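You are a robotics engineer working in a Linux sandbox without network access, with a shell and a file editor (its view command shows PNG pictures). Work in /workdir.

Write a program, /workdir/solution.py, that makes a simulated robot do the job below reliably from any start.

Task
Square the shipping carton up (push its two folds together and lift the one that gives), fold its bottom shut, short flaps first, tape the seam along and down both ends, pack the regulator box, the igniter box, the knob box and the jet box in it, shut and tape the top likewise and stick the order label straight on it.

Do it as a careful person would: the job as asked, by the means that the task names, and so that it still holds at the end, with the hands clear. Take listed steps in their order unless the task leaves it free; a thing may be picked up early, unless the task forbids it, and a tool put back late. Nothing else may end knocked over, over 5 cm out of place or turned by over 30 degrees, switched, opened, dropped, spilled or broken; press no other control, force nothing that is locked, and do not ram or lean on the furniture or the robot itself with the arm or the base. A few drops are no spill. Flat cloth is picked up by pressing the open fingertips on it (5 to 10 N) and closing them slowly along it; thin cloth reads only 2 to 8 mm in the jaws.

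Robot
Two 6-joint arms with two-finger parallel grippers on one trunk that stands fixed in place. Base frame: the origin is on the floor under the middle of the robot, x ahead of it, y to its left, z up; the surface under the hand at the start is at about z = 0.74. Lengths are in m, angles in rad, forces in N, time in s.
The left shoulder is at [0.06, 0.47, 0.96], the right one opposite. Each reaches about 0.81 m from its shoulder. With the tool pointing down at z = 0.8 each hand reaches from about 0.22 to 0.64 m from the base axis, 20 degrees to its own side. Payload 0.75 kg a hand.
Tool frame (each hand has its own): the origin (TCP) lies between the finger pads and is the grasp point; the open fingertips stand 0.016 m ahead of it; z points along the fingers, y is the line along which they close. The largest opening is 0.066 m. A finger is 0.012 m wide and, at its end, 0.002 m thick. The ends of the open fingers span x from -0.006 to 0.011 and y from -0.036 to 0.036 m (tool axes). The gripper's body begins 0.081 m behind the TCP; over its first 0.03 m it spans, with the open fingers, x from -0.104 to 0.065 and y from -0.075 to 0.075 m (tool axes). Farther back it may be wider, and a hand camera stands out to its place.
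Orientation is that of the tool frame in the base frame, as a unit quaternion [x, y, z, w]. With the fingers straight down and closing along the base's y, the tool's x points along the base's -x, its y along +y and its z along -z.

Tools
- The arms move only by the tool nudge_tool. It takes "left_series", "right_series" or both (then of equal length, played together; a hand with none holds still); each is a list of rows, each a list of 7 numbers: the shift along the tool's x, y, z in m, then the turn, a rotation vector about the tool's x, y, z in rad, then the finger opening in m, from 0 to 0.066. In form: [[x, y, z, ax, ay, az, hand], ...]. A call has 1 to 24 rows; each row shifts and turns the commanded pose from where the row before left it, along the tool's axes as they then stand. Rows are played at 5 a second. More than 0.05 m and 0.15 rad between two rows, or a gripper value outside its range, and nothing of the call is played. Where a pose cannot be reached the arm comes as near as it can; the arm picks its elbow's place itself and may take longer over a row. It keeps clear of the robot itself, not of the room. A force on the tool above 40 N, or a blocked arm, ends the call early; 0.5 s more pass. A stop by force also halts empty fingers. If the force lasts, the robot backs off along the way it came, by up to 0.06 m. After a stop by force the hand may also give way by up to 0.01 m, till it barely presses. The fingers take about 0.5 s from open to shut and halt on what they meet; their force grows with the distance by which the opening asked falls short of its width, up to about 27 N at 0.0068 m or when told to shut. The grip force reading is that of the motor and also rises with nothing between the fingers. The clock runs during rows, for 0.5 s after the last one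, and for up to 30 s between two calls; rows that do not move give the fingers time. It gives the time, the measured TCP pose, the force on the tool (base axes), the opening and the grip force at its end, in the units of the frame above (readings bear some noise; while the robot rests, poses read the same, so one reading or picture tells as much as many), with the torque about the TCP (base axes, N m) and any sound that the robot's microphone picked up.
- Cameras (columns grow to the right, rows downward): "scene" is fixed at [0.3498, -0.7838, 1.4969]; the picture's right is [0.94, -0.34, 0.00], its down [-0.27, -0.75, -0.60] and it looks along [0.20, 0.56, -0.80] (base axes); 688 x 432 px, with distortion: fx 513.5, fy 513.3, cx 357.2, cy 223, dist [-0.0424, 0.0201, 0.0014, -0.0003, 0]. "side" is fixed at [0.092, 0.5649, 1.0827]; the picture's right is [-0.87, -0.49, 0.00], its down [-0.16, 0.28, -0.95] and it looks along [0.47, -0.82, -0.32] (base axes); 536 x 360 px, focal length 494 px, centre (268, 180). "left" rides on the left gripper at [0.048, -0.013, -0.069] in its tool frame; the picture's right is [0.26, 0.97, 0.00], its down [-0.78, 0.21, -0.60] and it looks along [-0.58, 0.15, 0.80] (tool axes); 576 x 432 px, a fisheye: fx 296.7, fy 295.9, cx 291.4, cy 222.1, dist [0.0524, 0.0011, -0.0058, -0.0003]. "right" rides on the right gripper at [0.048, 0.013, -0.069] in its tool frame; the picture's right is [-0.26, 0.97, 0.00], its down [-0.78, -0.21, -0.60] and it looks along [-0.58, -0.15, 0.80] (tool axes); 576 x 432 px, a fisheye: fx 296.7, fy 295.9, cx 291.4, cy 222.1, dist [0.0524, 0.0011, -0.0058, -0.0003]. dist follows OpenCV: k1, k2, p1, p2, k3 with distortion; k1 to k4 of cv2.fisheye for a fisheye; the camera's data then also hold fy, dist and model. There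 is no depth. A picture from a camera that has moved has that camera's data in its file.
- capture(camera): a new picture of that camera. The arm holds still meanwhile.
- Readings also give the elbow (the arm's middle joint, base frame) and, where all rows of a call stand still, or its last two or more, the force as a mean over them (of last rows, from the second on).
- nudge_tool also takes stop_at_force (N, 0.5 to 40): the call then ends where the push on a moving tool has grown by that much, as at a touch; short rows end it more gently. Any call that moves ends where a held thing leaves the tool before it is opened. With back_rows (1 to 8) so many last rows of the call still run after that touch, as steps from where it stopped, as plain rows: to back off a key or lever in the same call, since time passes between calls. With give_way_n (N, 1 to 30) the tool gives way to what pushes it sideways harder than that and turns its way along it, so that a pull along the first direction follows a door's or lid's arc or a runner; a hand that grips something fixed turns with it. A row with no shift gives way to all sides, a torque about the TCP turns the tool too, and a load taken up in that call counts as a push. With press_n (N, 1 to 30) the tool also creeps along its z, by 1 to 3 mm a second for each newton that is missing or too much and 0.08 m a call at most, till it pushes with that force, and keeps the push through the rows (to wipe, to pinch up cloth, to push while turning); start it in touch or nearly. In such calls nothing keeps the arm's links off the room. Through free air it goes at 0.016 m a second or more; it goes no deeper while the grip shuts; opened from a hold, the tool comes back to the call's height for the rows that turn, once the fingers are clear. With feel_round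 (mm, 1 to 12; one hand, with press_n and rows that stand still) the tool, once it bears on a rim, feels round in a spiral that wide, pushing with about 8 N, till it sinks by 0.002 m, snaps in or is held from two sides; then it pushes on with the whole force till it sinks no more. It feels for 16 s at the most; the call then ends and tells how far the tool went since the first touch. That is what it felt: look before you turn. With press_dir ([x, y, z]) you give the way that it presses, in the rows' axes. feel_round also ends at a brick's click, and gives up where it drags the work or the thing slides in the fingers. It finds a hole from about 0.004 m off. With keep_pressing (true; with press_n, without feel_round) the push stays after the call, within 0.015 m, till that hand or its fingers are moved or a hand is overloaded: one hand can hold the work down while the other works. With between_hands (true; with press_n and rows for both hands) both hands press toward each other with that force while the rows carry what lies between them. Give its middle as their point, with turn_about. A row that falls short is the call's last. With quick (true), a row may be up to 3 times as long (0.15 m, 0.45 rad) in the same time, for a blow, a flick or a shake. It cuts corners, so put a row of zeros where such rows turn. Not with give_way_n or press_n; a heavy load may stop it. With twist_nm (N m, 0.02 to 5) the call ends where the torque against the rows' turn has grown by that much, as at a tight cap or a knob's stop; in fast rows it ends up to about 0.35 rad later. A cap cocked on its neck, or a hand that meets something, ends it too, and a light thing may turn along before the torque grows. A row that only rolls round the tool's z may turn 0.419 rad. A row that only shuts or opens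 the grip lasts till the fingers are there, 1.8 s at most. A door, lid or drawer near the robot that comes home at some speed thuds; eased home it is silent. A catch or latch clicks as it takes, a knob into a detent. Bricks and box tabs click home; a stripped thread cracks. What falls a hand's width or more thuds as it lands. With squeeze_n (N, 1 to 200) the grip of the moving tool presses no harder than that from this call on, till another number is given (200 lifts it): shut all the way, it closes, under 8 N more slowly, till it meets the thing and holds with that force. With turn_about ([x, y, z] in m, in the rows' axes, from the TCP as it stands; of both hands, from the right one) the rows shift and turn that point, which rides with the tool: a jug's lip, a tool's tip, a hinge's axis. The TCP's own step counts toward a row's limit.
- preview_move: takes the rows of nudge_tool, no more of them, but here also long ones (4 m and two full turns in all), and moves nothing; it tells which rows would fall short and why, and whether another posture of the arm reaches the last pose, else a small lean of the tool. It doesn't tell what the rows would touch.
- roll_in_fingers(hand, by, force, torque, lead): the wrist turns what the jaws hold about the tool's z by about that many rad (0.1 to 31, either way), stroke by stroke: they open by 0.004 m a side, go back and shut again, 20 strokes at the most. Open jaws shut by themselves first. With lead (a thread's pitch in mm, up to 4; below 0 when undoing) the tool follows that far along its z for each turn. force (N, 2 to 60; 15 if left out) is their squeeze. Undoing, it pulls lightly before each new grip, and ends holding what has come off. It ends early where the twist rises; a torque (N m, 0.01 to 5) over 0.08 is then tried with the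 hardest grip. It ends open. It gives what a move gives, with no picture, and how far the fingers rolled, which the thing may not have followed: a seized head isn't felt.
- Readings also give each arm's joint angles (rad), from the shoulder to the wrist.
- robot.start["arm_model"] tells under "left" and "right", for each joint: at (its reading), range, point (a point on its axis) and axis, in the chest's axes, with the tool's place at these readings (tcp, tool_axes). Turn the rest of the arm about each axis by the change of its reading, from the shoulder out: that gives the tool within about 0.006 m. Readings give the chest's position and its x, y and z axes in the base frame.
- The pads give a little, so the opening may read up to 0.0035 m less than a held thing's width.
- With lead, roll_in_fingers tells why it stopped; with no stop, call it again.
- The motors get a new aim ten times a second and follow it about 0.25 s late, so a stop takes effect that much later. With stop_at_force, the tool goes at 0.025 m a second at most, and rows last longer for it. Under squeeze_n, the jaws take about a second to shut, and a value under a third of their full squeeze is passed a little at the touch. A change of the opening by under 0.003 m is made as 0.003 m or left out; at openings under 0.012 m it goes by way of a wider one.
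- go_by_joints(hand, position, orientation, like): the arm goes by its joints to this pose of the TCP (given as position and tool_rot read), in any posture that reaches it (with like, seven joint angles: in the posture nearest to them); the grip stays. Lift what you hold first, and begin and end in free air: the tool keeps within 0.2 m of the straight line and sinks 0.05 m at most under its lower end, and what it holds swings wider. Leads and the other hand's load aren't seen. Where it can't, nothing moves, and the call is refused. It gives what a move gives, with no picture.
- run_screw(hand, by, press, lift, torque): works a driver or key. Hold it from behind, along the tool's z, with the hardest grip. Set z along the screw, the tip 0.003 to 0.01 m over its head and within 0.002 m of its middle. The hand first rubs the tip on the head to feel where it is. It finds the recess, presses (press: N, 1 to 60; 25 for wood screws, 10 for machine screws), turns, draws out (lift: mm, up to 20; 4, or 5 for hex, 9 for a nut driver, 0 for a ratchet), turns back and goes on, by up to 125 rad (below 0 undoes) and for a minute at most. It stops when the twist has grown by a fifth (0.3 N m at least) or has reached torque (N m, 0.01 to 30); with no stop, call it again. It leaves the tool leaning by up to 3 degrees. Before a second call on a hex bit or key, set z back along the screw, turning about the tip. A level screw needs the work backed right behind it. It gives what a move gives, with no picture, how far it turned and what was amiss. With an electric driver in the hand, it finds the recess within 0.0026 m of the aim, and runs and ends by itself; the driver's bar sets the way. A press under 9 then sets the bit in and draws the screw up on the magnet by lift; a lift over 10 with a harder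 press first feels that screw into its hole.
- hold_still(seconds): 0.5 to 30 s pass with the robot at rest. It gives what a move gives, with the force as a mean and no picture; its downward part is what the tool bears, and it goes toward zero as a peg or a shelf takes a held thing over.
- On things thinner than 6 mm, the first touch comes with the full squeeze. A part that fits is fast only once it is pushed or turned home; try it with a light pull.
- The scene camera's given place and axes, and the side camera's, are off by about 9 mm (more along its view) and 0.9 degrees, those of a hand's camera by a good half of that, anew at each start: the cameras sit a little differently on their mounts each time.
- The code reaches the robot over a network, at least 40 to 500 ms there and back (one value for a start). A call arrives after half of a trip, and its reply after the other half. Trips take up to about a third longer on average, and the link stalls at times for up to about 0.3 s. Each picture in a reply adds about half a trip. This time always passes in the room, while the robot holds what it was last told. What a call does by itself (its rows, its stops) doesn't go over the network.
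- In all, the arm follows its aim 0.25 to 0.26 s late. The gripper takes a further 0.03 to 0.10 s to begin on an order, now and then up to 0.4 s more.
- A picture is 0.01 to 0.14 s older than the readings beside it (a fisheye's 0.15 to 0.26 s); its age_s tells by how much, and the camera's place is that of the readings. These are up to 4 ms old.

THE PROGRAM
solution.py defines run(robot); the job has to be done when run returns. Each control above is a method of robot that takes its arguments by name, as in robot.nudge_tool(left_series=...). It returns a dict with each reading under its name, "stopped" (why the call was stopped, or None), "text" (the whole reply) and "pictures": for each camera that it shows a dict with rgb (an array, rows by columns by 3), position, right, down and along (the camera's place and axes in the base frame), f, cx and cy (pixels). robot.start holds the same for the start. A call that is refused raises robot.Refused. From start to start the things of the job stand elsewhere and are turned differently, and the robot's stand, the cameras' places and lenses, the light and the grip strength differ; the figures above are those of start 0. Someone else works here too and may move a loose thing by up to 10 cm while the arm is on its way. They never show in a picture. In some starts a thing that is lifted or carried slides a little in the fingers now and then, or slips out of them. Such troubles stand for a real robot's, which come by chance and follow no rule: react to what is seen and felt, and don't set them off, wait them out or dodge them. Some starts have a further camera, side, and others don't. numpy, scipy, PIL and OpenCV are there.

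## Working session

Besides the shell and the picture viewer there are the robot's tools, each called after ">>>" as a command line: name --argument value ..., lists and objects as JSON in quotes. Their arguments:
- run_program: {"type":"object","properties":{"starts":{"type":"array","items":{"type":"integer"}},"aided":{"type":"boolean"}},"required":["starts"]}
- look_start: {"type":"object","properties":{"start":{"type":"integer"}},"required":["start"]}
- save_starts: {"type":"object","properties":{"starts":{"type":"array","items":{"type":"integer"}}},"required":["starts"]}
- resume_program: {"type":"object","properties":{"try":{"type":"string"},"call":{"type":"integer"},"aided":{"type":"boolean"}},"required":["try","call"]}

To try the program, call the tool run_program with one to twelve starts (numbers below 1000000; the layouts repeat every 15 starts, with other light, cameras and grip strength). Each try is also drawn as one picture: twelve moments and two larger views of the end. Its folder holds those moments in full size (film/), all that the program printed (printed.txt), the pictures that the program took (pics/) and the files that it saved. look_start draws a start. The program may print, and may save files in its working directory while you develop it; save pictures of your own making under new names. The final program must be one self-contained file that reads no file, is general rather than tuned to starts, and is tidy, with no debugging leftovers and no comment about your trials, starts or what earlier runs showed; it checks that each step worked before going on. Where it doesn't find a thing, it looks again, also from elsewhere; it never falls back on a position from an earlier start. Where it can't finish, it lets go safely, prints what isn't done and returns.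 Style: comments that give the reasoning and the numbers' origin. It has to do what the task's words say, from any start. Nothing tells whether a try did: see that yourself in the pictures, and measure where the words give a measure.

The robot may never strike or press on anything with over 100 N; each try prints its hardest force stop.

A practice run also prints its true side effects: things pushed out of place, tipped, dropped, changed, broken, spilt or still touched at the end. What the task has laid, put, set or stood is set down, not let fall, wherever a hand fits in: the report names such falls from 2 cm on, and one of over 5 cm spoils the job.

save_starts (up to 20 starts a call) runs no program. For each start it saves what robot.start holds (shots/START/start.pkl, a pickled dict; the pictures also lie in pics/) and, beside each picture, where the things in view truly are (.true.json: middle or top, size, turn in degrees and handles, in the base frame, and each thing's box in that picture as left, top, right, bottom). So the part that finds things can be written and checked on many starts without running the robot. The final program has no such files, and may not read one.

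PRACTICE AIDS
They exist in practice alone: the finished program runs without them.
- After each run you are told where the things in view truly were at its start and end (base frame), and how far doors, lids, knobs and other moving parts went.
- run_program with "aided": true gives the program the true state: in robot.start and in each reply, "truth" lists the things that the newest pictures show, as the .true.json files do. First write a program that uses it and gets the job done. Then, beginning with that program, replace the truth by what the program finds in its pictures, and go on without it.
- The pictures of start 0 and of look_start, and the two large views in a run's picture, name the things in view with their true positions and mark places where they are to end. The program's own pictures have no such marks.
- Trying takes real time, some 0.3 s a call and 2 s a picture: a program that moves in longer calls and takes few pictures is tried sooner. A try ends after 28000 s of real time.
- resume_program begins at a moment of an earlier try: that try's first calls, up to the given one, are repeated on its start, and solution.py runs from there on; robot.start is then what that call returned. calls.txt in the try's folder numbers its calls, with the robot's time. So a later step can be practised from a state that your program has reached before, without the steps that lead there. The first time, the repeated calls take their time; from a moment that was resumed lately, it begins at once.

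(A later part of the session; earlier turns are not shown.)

```bash
cd /workdir; wc -l src/*.py; cat src/h_tape.py; cat src/y_run.py
```

```text
  166 src/a_head.py
  299 src/b_vision.py
  111 src/c_models.py
  370 src/d_motion.py
  125 src/e_survey.py
  217 src/f_erect.py
  123 src/g_flaps.py
  156 src/h_tape.py
  193 src/i_boxes.py
   56 src/j_label.py
   37 src/y_run.py
 1853 total
# ------------------------------------------------------------------- taping

SWING_SPOT = np.array([0.43, -0.52, 0])   # where the hand turns the gun round, clear of the carton
AIMING = (-0.11, 0.045, -14)              # where the roller is shown to the left camera


def gun_grip(carton):
    """The right hand on the gun's handle, close to the head, in the gun's axes. Its slant keeps it off the roll,
    and keeps the wrist from coming straight in the middle of the seam; that takes more on the lower, upright carton."""
    slant = 36 if carton.upright else 28
    return np.array([-0.04, -0.016, -0.004]), frame([sin(slant), 0, -cos(slant)], -Y)


def gun_axes(carton, lean):
    """The gun hanging head down over the seam and leaning forward."""
    a, b = -Z * cos(lean) - carton.t * sin(lean), Z * sin(lean) - carton.t * cos(lean)
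    return np.column_stack([a, b, np.cross(a, b)])


def roller_pose(carton, grip, along, up, lean):
    """The hand's pose that brings the gun's roller to a place on the seam."""
    G = gun_axes(carton, lean)
    return carton.at(along, 0, up) + G @ (grip[0] - ROLLER), G @ grip[1]


def gun_way(place, grip):
    """From the gun at rest to the gun hanging ready. It is stood on its head (193 mm from the grip) before
    it is lifted: held level, it would twist in the fingers."""
    def raised(point, pitch, course, up):
        return level(point, TABLE + 0.193 * sin(pitch) + 0.025 * cos(pitch) + up), turn(Z, course) @ turn(Y, pitch) @ grip[1]

    start, last = level(place) + turn(Z, place[2]) @ grip[0], COURSE + 90
    return ([raised(start + (SWING_SPOT - start) * s, 50 * s, place[2] + (30 - place[2]) * s, 0.008 * (s > 0))
             for s in np.linspace(0, 1, 11)],
            [raised(SWING_SPOT, np.interp(course, (110, last), (50, 90)), course, np.interp(course, (30, 50), (0.008, 0.06)))
             for course in np.linspace(30, last, 16)])


def fetch_gun(rig, grip):
    arm, gun = rig.right, rig.things["tape gun"]
    sight(rig, arm, gun)
    lift, swing = gun_way(gun.pose, grip)
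    rig.approach(arm, [(0, [offset(lift[0], Z * 0.12)] + lift + swing + [roller_pose(rig.things["carton"], grip, *AIMING)], None)], 0.05)
    confirm(rig, arm, gun)
    lift, swing = gun_way(gun.pose, grip)
    rig.go({arm: offset(lift[0], Z * 0.05)}, exact=True)
    rig.go({arm: lift[0]}, 0.01, exact=True)
    rig.grasp(arm, gun.name, 0.015, 0.036)
    rig.follow({arm: through(lift, 0.012, 0.06)}, [arm])
    rig.follow({arm: through(swing, 0.02, 0.1)})


def stow_gun(rig, grip):
    arm = rig.right
    lift, swing = gun_way(rig.things["tape gun"].pose, grip)
    rig.shift({arm: Z * 0.12 - rig.things["carton"].v * 0.05})
    rig.go({arm: (level(swing[-1][0], arm.aim[0][2]), swing[-1][1])}, 0.03)
    rig.follow({arm: through([arm.aim] + swing[::-1], 0.02, 0.1)})
    rig.follow({arm: through(lift[::-1], 0.012, 0.06)}, [arm])
    rig.release(arm, 0.05)
    rig.go({arm: offset(arm.aim, Z * 0.08, 0.05)})


def gun_miss(shot, carton, along, up, lean):
    """From a picture taken along the seam: how far the roller lies beside the seam and above
    the place that it was sent to, and by what angle (rad) the gun hangs over to that side."""
    steps = np.arange(-60, 61)[:, None, None] * 0.001

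    def tape_round(spot):
        middle = carton.at(along, 0, up) + gun_axes(carton, lean) @ (spot - ROLLER)
        return sample(shot.colour("tape"), shot.pixels(middle + steps * carton.v + steps.swapaxes(0, 1) * Z))

    # The tape round the roller is 48 mm wide, with other colours beside it and below.
    band = np.pad(np.ones((49, 19), np.float32), ((6, 6), (6, 0)))
    match = cv2.matchTemplate(tape_round(ROLLER - Y * 0.008), band, cv2.TM_CCOEFF_NORMED)
    i, j = np.unravel_index(match.argmax(), match.shape)
    roll = tape_round(np.array([0.062, -0.036, 0]))[:, 50:70].mean(1) > 0.5   # its face, 80 mm above the roller
    if match.max() < 0.5 or not 30 < roll.sum() < 65:
        raise Trouble("the gun is not over the seam")
    # The seam is the one dark line on the top.
    top = carton.at(along + 0.045) + steps[35:86] * carton.v + steps[40:81].swapaxes(0, 1) * carton.t
    bright = sample(shot.tone, shot.pixels(top))[..., 2].mean(1)
    dip = (bright[:-10] + bright[10:]) / 2 - bright[5:-5]
    seam = (dip.argmax() - 20) * (dip.max() > 0.08)
    log("   roller", i - 30, j - 42, "seam", seam, "tilt", np.degrees((i + 30 - np.flatnonzero(roll).mean()) / 80).round(1), match.max().round(2), roll.sum(), dip.max().round(2))  #D
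    return (i - 30 - seam) * 0.001, (j - 42) * 0.001, (i + 30 - np.flatnonzero(roll).mean()) / 80


def aim_gun(rig, grip):
    """The gun turns and slides in the fingers, and its tape takes only within 15 mm of the seam and about 5 degrees
    of straight. So the camera of the hand that holds the flaps measures it. Returns the true grip."""
    carton, (left, right) = rig.things["carton"], rig.arms
    rig.shift({left: -Z * 0.012}, touching=[left])
    rig.go({right: (level(right.aim[0], roller_pose(carton, grip, *AIMING)[0][2]), right.aim[1])})
    for _ in range(4):
        rig.go({right: roller_pose(carton, grip, *AIMING)}, exact=True)
        aside, up, tilt = gun_miss(rig.look(left), carton, *AIMING)
        M = rot(-Y * tilt)
        grip = ROLLER + M @ (grip[0] - ROLLER + X * up + Z * aside), M @ grip[1]
        rig.held = grip; rig.state()  #D
        if np.hypot(aside, up) < 0.006 and abs(tilt) < 0.04:
            break
    return grip


def run_tape(rig, grip):
    """One stroke: up the far end wall, along the seam and down the near end wall, where the blade cuts.
    The left hand holds the flaps until the tape does, and then keeps the carton from sliding."""
    carton, (left, right) = rig.things["carton"], rig.arms

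    def roll(*keys, step=0.006):
        rig.follow({right: through([right.aim] + [roller_pose(carton, grip, *key) for key in keys], step, 0.05)}, [right])
        rig.state(keys[-1])  #D

    def steady(across, up):
        away = carton.t * cos(63) + carton.v * sin(63)
        return tipped(carton.at(0, across, up), frame(-Z - away, left_of(away), Z))

    roll((-0.15, 0.03, -22), step=0.012)
    rig.go({right: roller_pose(carton, grip, -0.15, -0.038, -24)}, 0.012, exact=True)
    # The roller (12 mm in radius) is aimed 26 mm into the end walls and 15 mm into the top.
    roll((-0.11, -0.034, -24))
    roll((-0.11, -0.002, -24))
    roll((-0.112, 0.014, -22), (-0.114, 0.03, -14))
    roll((-0.11, -0.003, -8))
    roll((-0.05, -0.003, 2))
    gun_miss(rig.look(left), carton, -0.05, 0.012, 2)  #D
    rig.shift({left: Z * 0.065})
    left.grip = 0
    rig.go({left: steady(0.062, 0.02)}, exact=True)
    rig.go({left: steady(0.062, -0.026)}, 0.006, [left])
    roll((0.02, -0.003, 8))
    roll((0.1, -0.003, 16))
    rig.go({left: steady(0.012, -0.028)}, 0.01, [left])
    roll((0.13, -0.002, 20))
    roll((0.15, 0.002, 40), (0.154, 0, 58))
    roll((0.114, 0, 58), step=0.004)
    roll((0.114, -0.036, 58))
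    roll((0.14, -0.042, 48), (0.155, -0.046, 20), (0.165, -0.046, 8))
    roll((0.24, -0.046, 8))
    rig.shift({left: Z * 0.1 + carton.v * 0.05})


def tape_seam(rig):
    carton = rig.things["carton"]
    locate([rig.view(rig.right, carton.at(-0.24, -0.1, 0.24), carton.centre)], carton)
    grip = gun_grip(carton)
    fetch_gun(rig, grip)
    rig.save("gun")  #D
    grip = aim_gun(rig, grip)
    run_tape(rig, grip)
    rig.rest(rig.left)
    stow_gun(rig, grip)
    examine(rig, carton)


# ------------------------------------------------------------------ the job

def shut_bottom(rig):
    fold_short_flaps(rig)
    crease_short_flaps(rig, rig.arms)
    examine(rig, rig.things["carton"])


def open_top(rig):
    splay_long_flaps(rig)
    examine(rig, rig.things["carton"])


def shut_top(rig):
    fold_short_flaps(rig)
    crease_short_flaps(rig, [rig.left])
    examine(rig, rig.things["carton"])


STEPS = [survey, make_room, square_up, stand_up, carry, shut_bottom, fold_long_flaps, tape_seam, turn_over, carry,
         open_top, pack, shut_top, fold_long_flaps, tape_seam, stick_label]


def run(robot):
    rig = Rig(robot)
    first = rig.resume()  #D
    for i, step in enumerate(STEPS):
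        if not first <= i <= LAST: continue  #D
        log("STEP", i, step.__name__)  #D
        try:
            step(rig)
        except Trouble as trouble:
            print(f"Not done from '{step.__name__}' on: {trouble}")
            log("TROUBLE", trouble)  #D
            return
        rig.save(i)  #D
RESUME, LAST = None, 99  #D
```

```bash
cd /workdir; cat src/d_motion.py; cat dev/cfg; cat dev/gs.py; cat dev/x1.py
```

```text
# ------------------------------------------------------------------ motion

OPEN = 0.066
REACH = 0.595   # shoulder to wrist; the arm is straight at 0.606 and weak near it
REST = np.array([-0.1, -0.5, 1.7, 0, 1.3, 0])   # hand drawn in, high, on its own side

# The hand as balls (x, y, z, radius in the tool frame), after the robot's description:
# the fingers' rail, the depth camera on -x, the fisheye on +x, the motor and the wrist.
BODY = np.array([[0, y, -0.098, 0.02] for y in (-0.055, -0.028, 0, 0.028, 0.055)]
                + [[-0.082, 0, -0.112, 0.028], [-0.045, 0, -0.115, 0.02], [0.044, 0, -0.072, 0.024],
                   [0.04, 0, -0.105, 0.022], [0, 0, -0.135, 0.035], [0, 0, -0.17, 0.04]])
FINGER = np.array([[0, 0.001, 0.011, 0.005], [0, 0.002, 0, 0.006], [0, 0.005, -0.015, 0.008],
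                   [0, 0.009, -0.035, 0.012], [0, 0.014, -0.06, 0.018]])


def hand_balls(pose, gap, load=None):
    finger = FINGER + [0, gap / 2, 0, 0]
    balls = np.vstack([BODY, finger, finger * [1, -1, 1, 1], *(load or ())])
    return np.column_stack([pose[0] + balls[:, :3] @ pose[1].T, balls[:, 3]])


def clearance(balls, faces):
    """Least distance from any ball to any of the (rectangular) faces."""
    offset = balls[:, None, :3] - faces[:, 0]
    for edge in (faces[:, 1] - faces[:, 0], faces[:, 3] - faces[:, 0]):
        share = np.clip((offset * edge).sum(-1) / ((edge * edge).sum(-1) + 1e-12), 0, 1)
        offset = offset - share[..., None] * edge
    return (np.linalg.norm(offset, axis=-1) - balls[:, 3:]).min()


def spacing(balls, others):
    return (np.linalg.norm(balls[:, None, :3] - others[:, :3], axis=-1) - balls[:, 3:] - others[:, 3]).min()


def body_clearance(balls):
    """Least distance to the robot's base plate and the arms' feet. The robot halts a hand 6 mm short of them."""
    plate = np.hypot(np.maximum(balls[:, 0] - 0.18, 0), np.maximum(balls[:, 2] - 0.835, 0)) - balls[:, 3]
    return min(plate.min(), spacing(balls, np.array([[*level(p, 0.85), 0.11] for p in SHOULDER.values()])))


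def friction_band(side, q):
    """Reading less command at which each joint comes to rest, after turning up and after turning down.

    Friction sets the band's width; the shoulder also sags, the more the farther the hand is out."""
    _, wrist, tcp, _ = links(side, q)
    out = np.linalg.norm(level((wrist + tcp) / 2 - SHOULDER[side])) - 0.39
    middle = np.array([0, 0.2 + 3.2 * out, -0.1, 0, 0.15, 0])
    half = np.array([0.17, 1.0 + 1.4 * out, 0.45, 0.2, 0.25, 0.22])
    return np.radians([middle - half, middle + half])


class Arm:
    """One arm. All poses are true ones: the joints' readings plus the offsets that survey() finds."""

    def __init__(self, side):
        self.side, self.sign = side, 1 if side == "left" else -1
        self.offset, self.mount_error, self.table_tone = np.zeros(6), np.zeros(6), None
        self.grip, self.load = OPEN, None   # load: what the hand holds, as balls in the tool frame
        self.way = np.zeros(6, int)   # for each joint: 1 if it last turned downward

    def read(self, reply):
        self.q = np.delete(reply[self.side + "_joint angles"], 2)
        self.gap = reply[self.side + "_finger_gap"]
        self.force = np.array(reply[self.side + "_contact_force"])

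    @property
    def pose(self):
        return forward(self.side, self.q + self.offset)

    @property
    def aim(self):
        """Where the hand was last meant to be. What it presses on keeps it from there."""
        return forward(self.side, self.aim_q + self.offset)

    def postures(self, poses, start=None):
        """The ways to pass through all poses without a jump, each as an array of joint readings."""
        if max(np.linalg.norm(p - R[:, 2] * HAND - SHOULDER[self.side]) for p, R in poses) > REACH + 0.008 * (start is not None):
            return []
        if start is None and any(p[0] < 0.36 and body_clearance(hand_balls((p, R), OPEN)) < 0.014 for p, R in poses):
            return []
        found = []
        for q in inverse(self.side, poses[0]) if start is None else [start + self.offset]:
            chain = []
            for pose in poses:
                q = advance(self.side, q, pose)
                if q is None:
                    break
                chain.append(q - self.offset)
            else:
                margin = 0.06 * (start is None)
                if np.all((chain > RANGE[:, 0] + margin) & (chain < RANGE[:, 1] - margin)):
                    found.append(np.array(chain))
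        return found

    def reaches(self, poses):
        """Whether the arm can follow the poses with its wrist well bent forward. Near straight, it whirls."""
        return any(chain[:, 4].min() > 0.25 for chain in self.postures(poses))

    def eased(self, pose):
        """The pose, leaned about its fingertips toward the shoulder just as far as the arm's reach requires."""
        tips = offset(pose, back=-0.016)[0]
        axis = unit(np.cross(pose[1][:, 2], tips - SHOULDER[self.side]))
        for lean in np.arange(0, 45, 0.5):
            leaned = tipped(tips, turn(axis, lean) @ pose[1])
            if np.linalg.norm(offset(leaned, back=HAND)[0] - SHOULDER[self.side]) < REACH - 0.012:
                return leaned
        return pose

    def balls(self, q):
        elbow, wrist, tcp, R = links(self.side, q + self.offset)
        forearm = [[*(wrist + (elbow - wrist) * s), 0.04] for s in np.linspace(0, 1, 6)]
        return np.vstack([hand_balls((tcp, R), self.grip, self.load), forearm])

    def rows(self, chain):
        """Rows for nudge_tool that lead along joint postures, with the friction allowed for."""
        rows = []
        for q in chain:
            moved = np.abs(q - self.aim_q) > 0.0015
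            self.way = np.where(moved, q < self.aim_q, self.way)
            self.aim_q = np.where(moved, q, self.aim_q)
            p, R = forward(self.side, q - friction_band(self.side, q)[self.way, range(6)])
            shift, spin = self.sent[1].T @ (p - self.sent[0]), rotvec(self.sent[1].T @ R)
            shift *= min(1, 0.049 / (np.linalg.norm(shift) + 1e-12))
            spin *= min(1, 0.148 / (np.linalg.norm(spin) + 1e-12))
            self.sent = self.sent[0] + self.sent[1] @ shift, self.sent[1] @ rot(spin)
            rows.append([*map(float, shift), *map(float, spin), float(self.grip)])
        return rows

    def restart(self):
        """Take the reading as the command, as the robot does after a stop."""
        self.aim_q, self.sent = self.q.copy(), forward(self.side, self.q)

    def settle(self, before):
        """After a move in free air the joints that moved lie at the edge of their friction band.
        Counting from there makes the next move take out whatever miss is left."""
        band, sent = friction_band(self.side, self.q), nearest(self.side, self.sent, self.q)
        lag = np.clip(self.q - (self.q if sent is None else sent), *band)
        lag = np.where((self.q - before) * (1 - 2 * self.way) > 0.006, band[self.way, range(6)], lag)
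        self.aim_q, self.sent = self.q.copy(), forward(self.side, self.q - lag)


class Stopped(Trouble):
    """The robot ended a move early."""


class Rig:
    """Both arms, and the things that they have to keep clear of."""

    def __init__(self, robot):
        self.robot, self.things = robot, {}
        self.left, self.right = self.arms = Arm("left"), Arm("right")
        self.truth = {}  #D
        self.call("hold_still", seconds=0.5)
        for arm in self.arms:
            arm.restart()

    def call(self, name, **arguments):
        reply = getattr(self.robot, name)(**arguments)
        self.debug(reply)  #D
        if "left_joint angles" in reply:
            for arm in self.arms:
                arm.read(reply)
        return reply

    def play(self, chains, touching=()):
        """Lead arms along joint postures, together; the other arm holds still."""
        before = {arm: arm.q.copy() for arm in chains}
        first, stops, count = 0, 0, max(map(len, chains.values())) + 1
        while first < count:
            steps = range(first, min(first + 24, count))
            series = {arm.side + "_series": arm.rows([chains[arm][min(i, len(chains[arm]) - 1)] for i in steps])
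                      if arm in chains else [[0.0] * 6 + [float(arm.grip)]] * len(steps) for arm in self.arms}
            reply = self.call("nudge_tool", **series)
            stop = reply["stopped"] or "out of reach" in reply["text"] and "a pose was out of reach"
            first += len(steps)
            if stop:
                self.report(chains, reply)  #D
                log(*[l[:300] for l in reply["text"].split("\n") if "reach" in l or "stopped" in l], [a.q.round(2) for a in chains])  #D
                for arm in self.arms:
                    arm.restart()
                # The robot also stops when a flap that merely slid between the fingers comes out of them,
                # and when friction in the joints adds to an intended push and the sum reads 40 N.
                row, stops = re.search(r"row (\d+)", stop), stops + 1
                slid = "left the tool" in stop and all(arm.load is None for arm in self.arms)
                pushed = "force" in stop and touching
                if not row or stops > 3 or not (slid or pushed):
                    raise Stopped(stop)
                first = steps[0] + int(row[1]) + (4 if pushed else 0)
        self.report(chains, reply)  #D
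        for arm in chains:
            if arm not in touching:
                arm.settle(before[arm])

    def follow(self, paths, touching=()):
        """Lead hands along equally many poses, a row to each; more where a joint would have to turn fast."""
        for _ in range(4):
            paths = {arm: path if arm.load is not None or arm.postures(path, arm.aim_q) else list(map(arm.eased, path))
                     for arm, path in paths.items()}
            chains = {arm: arm.postures(path, arm.aim_q) for arm, path in paths.items()}
            if not all(chains.values()):
                log("NO CHAIN", [(a.side, a.aim_q, p[0][0], p[-1][0]) for a, p in paths.items() if not chains[a]])  #D
                raise Trouble("a hand cannot follow its path")
            fast = np.max([np.abs(np.diff([arm.aim_q, *chains[arm][0]], axis=0)).max(1) for arm in paths], axis=0) > 0.25
            if not fast.any():
                break
            paths = {arm: [p for a, b, more in zip([arm.aim] + path, path, fast) for p in between(a, b, count=1 + more)]
                     for arm, path in paths.items()}
        self.play({arm: chain[0] for arm, chain in chains.items()}, touching)

    def go(self, goals, step=0.02, touching=(), exact=False):
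        """Move hands straight to poses. With 'exact', a miss of over 2 mm is taken out afterwards."""
        count = max(len(between(arm.aim, goal, step)) for arm, goal in goals.items())
        self.follow({arm: between(arm.aim, goal, count=count) for arm, goal in goals.items()}, touching)
        if exact and any(np.linalg.norm(arm.pose[0] - goal[0]) > 0.002 for arm, goal in goals.items()):
            self.go(goals, step, touching)

    def shift(self, moves, **how):
        self.go({arm: (arm.aim[0] + move, arm.aim[1]) for arm, move in moves.items()}, **how)

    def jaws(self, gaps):
        for arm, gap in gaps.items():
            arm.grip = gap
        reply = self.call("nudge_tool", **{arm.side + "_series": [[0.0] * 6 + [float(arm.grip)]] * 3 for arm in self.arms})
        log("jaws", [(a.side[0], round(a.gap * 1000, 1)) for a in gaps], reply["stopped"] or "")  #D
        if reply["stopped"]:
            for arm in self.arms:
                arm.restart()

    def grasp(self, arm, name, thinnest, thickest, load=()):
        """Shut the jaws and check by their opening that the thing is between them."""
        self.jaws({arm: 0})
        if not thinnest <= arm.gap <= thickest:
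            raise Trouble(f"the {name} was not gripped")
        arm.load = list(load)

    def release(self, arm, gap):
        arm.load = None
        self.jaws({arm: min(gap, OPEN)})

    def faces(self, *skip):
        return np.concatenate([ROOM] + [t.solid() for t in self.things.values() if t not in skip])

    def other(self, arm):
        return self.arms[arm is self.left]

    def room(self, arm):
        """A function that gives how far this arm, in a posture, is from the things and the other arm."""
        faces, others = self.faces(), self.other(arm).balls(self.other(arm).q)

        def free(q):
            balls = arm.balls(q)
            return min(clearance(balls, faces), spacing(balls, others), body_clearance(balls))
        return free

    def travel(self, arm, goal):
        """Go to a posture through free air, joint by joint, arching over or round what is in the way."""
        if spacing(arm.balls(goal), self.other(arm).balls(self.other(arm).q)) < 0.015:
            self.rest(self.other(arm))
        start, free = arm.aim_q, self.room(arm)
        s = np.linspace(0, 1, 25)
        need = np.minimum(0.03, np.minimum(free(start) + 0.2 * s, free(goal) + 0.2 * (1 - s)) - 0.004)
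        best = -np.inf, None
        for arch in sorted(product((0, -0.3), np.arange(0, -0.9, -0.1), (0, 0.3, -0.3)), key=np.linalg.norm):
            def path(s, arch=arch):
                return start + np.outer(s, goal - start) + np.outer(np.sin(np.pi * s), [*arch, 0, 0, 0])
            margin = min(min(free(q) - n, q[2] - 0.4 + 1e-3, 3 - q[2]) for q, n in zip(path(s), need))
            best = max(best, (margin, path), key=lambda b: b[0])
            if margin >= 0:
                break
        log("travel", arm.side, goal.round(1), np.round(arch, 1), round(best[0], 3))  #D
        if best[0] < -0.025:
            raise Trouble(f"no free way for the {arm.side} arm")
        fine = best[1](np.linspace(0, 1, 121))
        poses = [forward(arm.side, q) for q in fine]
        cost = np.cumsum([0] + [max(np.linalg.norm(b[0] - a[0]) / 0.035, np.linalg.norm(rotvec(a[1].T @ b[1])) / 0.13,
                                    np.abs(k - q).max() / 0.15) for a, b, q, k in zip(poses, poses[1:], fine, fine[1:])])
        marks = np.linspace(0, cost[-1], int(cost[-1]) + 3)[1:]
        self.play({arm: best[1](np.interp(marks, cost + np.arange(121) * 1e-9, np.linspace(0, 1, 121)))})
        if np.abs(arm.q - goal).max() > 0.3:
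            raise Trouble(f"the {arm.side} arm ended in another posture")

    def choose(self, arm, options):
        """Of options (cost, poses, tag), take the cheapest that the arm can follow.
        Returns its tag and the posture to begin in. A wrist bent backward counts extra."""
        best = np.inf, None, None
        for cost, poses, tag in sorted(options, key=lambda option: option[0]):
            if cost >= best[0]:
                break
            for chain in arm.postures(through(poses, 0.03, 0.15)):
                total = cost + 0.02 * np.abs(chain[0] - arm.q).sum() + 0.5 * (chain[0][4] < 0) + (np.abs(chain[:, 4]).min() < 0.2)
                best = min(best, (total, tag, chain[0]), key=lambda b: b[0])
        if best[2] is None:
            raise Trouble(f"the {arm.side} hand cannot reach")
        return best[1:]

    def approach(self, arm, options, gap):
        """Choose among options, go to the first pose with the jaws at 'gap', and return the tag."""
        tag, q = self.choose(arm, options)
        arm.grip = gap
        self.travel(arm, q)
        return tag

    def rest(self, *arms):
        for arm in arms:
            if np.abs(arm.q - REST).max() > 0.1:
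                self.travel(arm, REST)

    def look(self, arm):
        """A picture from where the hand is, once the soft joints have come to rest."""
        self.call("hold_still", seconds=0.5)
        picture = self.call("capture", camera=arm.side)["pictures"][arm.side]
        self.keep(arm, picture)  #D
        return Shot(arm, picture)

    def view(self, arm, eye, target, roll=0):
        """A picture of a target from about 'eye', with the hand rolled about so far from its easy posture."""
        arm.grip = OPEN
        free, options = self.room(arm), []
        # The fingers fill the picture's lower half, so the target is put 13 degrees above the middle.
        own = frame([-0.39, 0.1 * arm.sign, 0.914], Y)
        for back, extra in product((0, 0.04, 0.08, 0.12), (0, 25, -25, 50, -50)):
            place = eye + unit(SHOULDER[arm.side] + Z * 0.2 - eye) * back
            gaze = unit(target - place)
            R = turn(gaze, roll + extra) @ frame(gaze, left_of(place - SHOULDER[arm.side])) @ own.T
            pose = place - R @ [0.048, -0.013 * arm.sign, -0.069], R
            options += [(back + abs(extra) / 500, q[0]) for q in arm.postures([pose]) if q[0][4] > 0.2]
        for _, q in sorted(options, key=lambda option: option[0]):
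            if free(q) > 0.025:
                self.travel(arm, q)
                return self.look(arm)
        raise Trouble(f"the {arm.side} camera finds no place to look from")

    def debug(self, r):  #D
        self.clock = r.get("clock", getattr(self, "clock", 0))  #D
        self.now = {t["name"].replace("shipping carton ", "").replace("shipping ", ""): t for t in r.get("truth", [])} or getattr(self, "now", {})  #D
        self.truth.update(self.now)  #D
        for l in r["text"].split("\n"):  #D
            if l.startswith("heard"): log("   ", l[:100])  #D
    def report(self, chains, r):  #D
        for a in chains:  #D
            log(round(self.clock), a.side[0], a.pose[0], "miss", ((a.pose[0] - a.aim[0]) * 1000).round(), np.degrees(rotvec(a.pose[1] @ a.aim[1].T)).round(), "F", a.force.round(), "g", round(a.gap * 1000, 1), (r["stopped"] or "")[:90], "SHORT" * ("out of reach" in r["text"]))  #D
    def state(self, tag=""):  #D
        t = self.now; c = t.get("carton")  #D
        s = " ".join(f"{''.join(w[0] for w in k.split())}={v['now']:.0f}" for k, v in sorted(t.items()) if "now" in v and abs(v["now"]) > 1.5 and k != "back wall")  #D
        if c: log("   >>", tag, c["centre"], c["yaw"], c["tilt"], s, *[(t[k]["centre"], t[k]["yaw"], t[k]["tilt"]) for k in t if k == tag])  #D
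    def save(self, name):  #D
        things = {k: (t.pose, t.z, getattr(t, "upright", None)) for k, t in self.things.items()}  #D
        rest = {k: v for k, v in self.__dict__.items() if k not in ("robot", "things", "left", "right", "arms")}  #D
        pickle.dump((things, rest, [a.__dict__ for a in self.arms]), open(f"state_{name}.pkl", "wb")); log("SAVED", name, "clock", self.clock)  #D
    def resume(self):  #D
        if not RESUME: return 0  #D
        found = [pickle.load(open(f, "rb")) for run in RESUME[0].split() for f in glob.glob(f"/workdir/runs/{run}*/state_{RESUME[1]}.pkl")]  #D
        things, rest, arms = min(found, key=lambda d: abs(d[1]["clock"] - self.clock) + 10 * np.abs(d[2][0]["q"] - self.left.q).sum() + 10 * np.abs(d[2][1]["q"] - self.right.q).sum())  #D
        if abs(rest["clock"] - self.clock) > 4: raise SystemExit(f"wrong call: clock {self.clock} for {rest['clock']}")  #D
        self.__dict__.update(rest)  #D
        for a, d in zip(self.arms, arms): a.__dict__.update(d); a.load = a.load if a.grip == 0 and a.gap > 0.002 else None  #D
        self.things = rebuild(things)  #D
        return RESUME[2] if len(RESUME) > 2 else RESUME[1] + 1  #D
    def keep(self, arm, picture):  #D
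        self.count = getattr(self, "count", 0) + 1  #D
        log("shot", self.count, arm.side, arm.q.round(2))  #D
        pickle.dump(dict(side=arm.side, q=arm.q.copy(), pic=picture, truth=self.now, offset=arm.offset, mount=arm.mount_error, tone=arm.table_tone, things={k: (t.pose, t.z, getattr(t, 'upright', None)) for k, t in self.things.items()}), open(f"shot_{self.count:03d}.pkl", "wb"))  #D
def rebuild(things):  #D
    out, fresh = {}, {e[0].name: e[0] for e in wanted()}  #D
    for k, (pose, z, upright) in things.items():  #D
        t = fresh[k] if len(pose) == 3 else Thing("carton", "card", lying, pose, detail=20) if len(pose) == 4 else Carton(upright, pose, 0)  #D
        t.pose, t.z, out[k] = np.array(pose), z, t  #D
    return out  #D


#!/bin/bash
# cfg RESUME LAST [extra files]
cd /workdir; echo "RESUME, LAST = $1, $2  #D" > /tmp/cfg.py; shift; shift; dev/build /tmp/cfg.py "$@"
from scipy.optimize import least_squares  #D
def gshow(rig, tag=''):  #D
    T = rig.truth; g = rig.now.get('red tape gun')
    if not g or 'left wall' not in T: return log('   gun unseen', tag)
    GUN_GRIP = getattr(rig,'held',None) or gun_grip(rig.things['carton']); R0 = rig.right.pose[1] @ GUN_GRIP[1].T; c = np.array(g['centre']); hv = np.array(g['handles'][0]) - c
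    def res(w):
        M = rot(w) @ R0; return np.r_[(M @ [-0.0932, -0.0181, 0] - hv) * 1000, (np.degrees(np.arccos(M[2, 2])) - g['tilt']) * 2, (M[:, 1] - R0[:, 1]) * 30]
    M = rot(least_squares(res, np.zeros(3)).x) @ R0
    a, b = np.array(T['left wall']['centre']), np.array(T['right wall']['centre']); t = unit(level(a - b)); ca = rig.things['carton']
    t = t * np.sign(t @ ca.t); P = c + M @ ROLLER - level((a + b) / 2, ca.at()[2]); v = -left_of(t)
    P2 = rig.right.pose[0] + R0 @ (ROLLER - GUN_GRIP[0]) - ca.at()
    log('   gun', tag, 'roller', (np.array([P @ t, P @ v, P[2]]) * 1000).round(), 'believed', (np.array([P2 @ ca.t, P2 @ ca.v, P2[2]]) * 1000).round(), 'lean', round(np.degrees(np.arctan2(-M[:, 0] @ t, -M[2, 0]))), 'tilt', round(-np.degrees(M[2,2]),1), 'yaw', round(np.degrees(M[:,2] @ t),1), 'twist', np.degrees(rotvec(R0.T @ M)).round(), 'F', rig.right.force.round())
_state = Rig.state
def state2(s, tag=''):
    _state(s, tag)
    if s.right.grip == 0 and s.right.gap > 0.012: gshow(s)
Rig.state = state2
def exp(rig):
    carton,(left,right)=rig.things['carton'],rig.arms
    grip=gun_grip(carton)
    def roll(*keys,step=0.006,show=True):
        rig.follow({right: through([right.aim]+[roller_pose(carton,grip,*k) for k in keys],step,0.05)},[right])
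        if show: gshow(rig, round(right.gap*1000,1))
    for i,(lean,a,b,step) in enumerate([(-24,-0.11,-0.11,0.006),(-24,-0.11,-0.085,0.006),(-8,-0.11,-0.11,0.006),(-8,-0.11,-0.085,0.006),(4,-0.11,-0.1,0.006),(-38,-0.11,-0.11,0.006),(-24,-0.11,-0.11,0.002),(-24,-0.085,-0.085,0.006)]):
        if i%2==0:
            grip=aim_gun(rig,grip); rig.shift({left:Z*0.012},touching=[left]) if i else 0; rig.look(right)
        log('TEST',lean,a,b,step)
        roll((-0.15,0.03,lean),(-0.15,-0.034,lean),step=0.015,show=False); roll((a,-0.034,lean)); roll((b,-0.002,lean),step=step); rig.look(right) if i%2 else 0
        roll((-0.13,-0.002,lean),(-0.125,0.03,-14),show=False); log('TOP'); roll((-0.11,0.02,-8),(-0.11,-0.003,-8),show=False); log('OFF'); roll((-0.11,0.11,-8),step=0.02,show=False)
STEPS=[exp]
```

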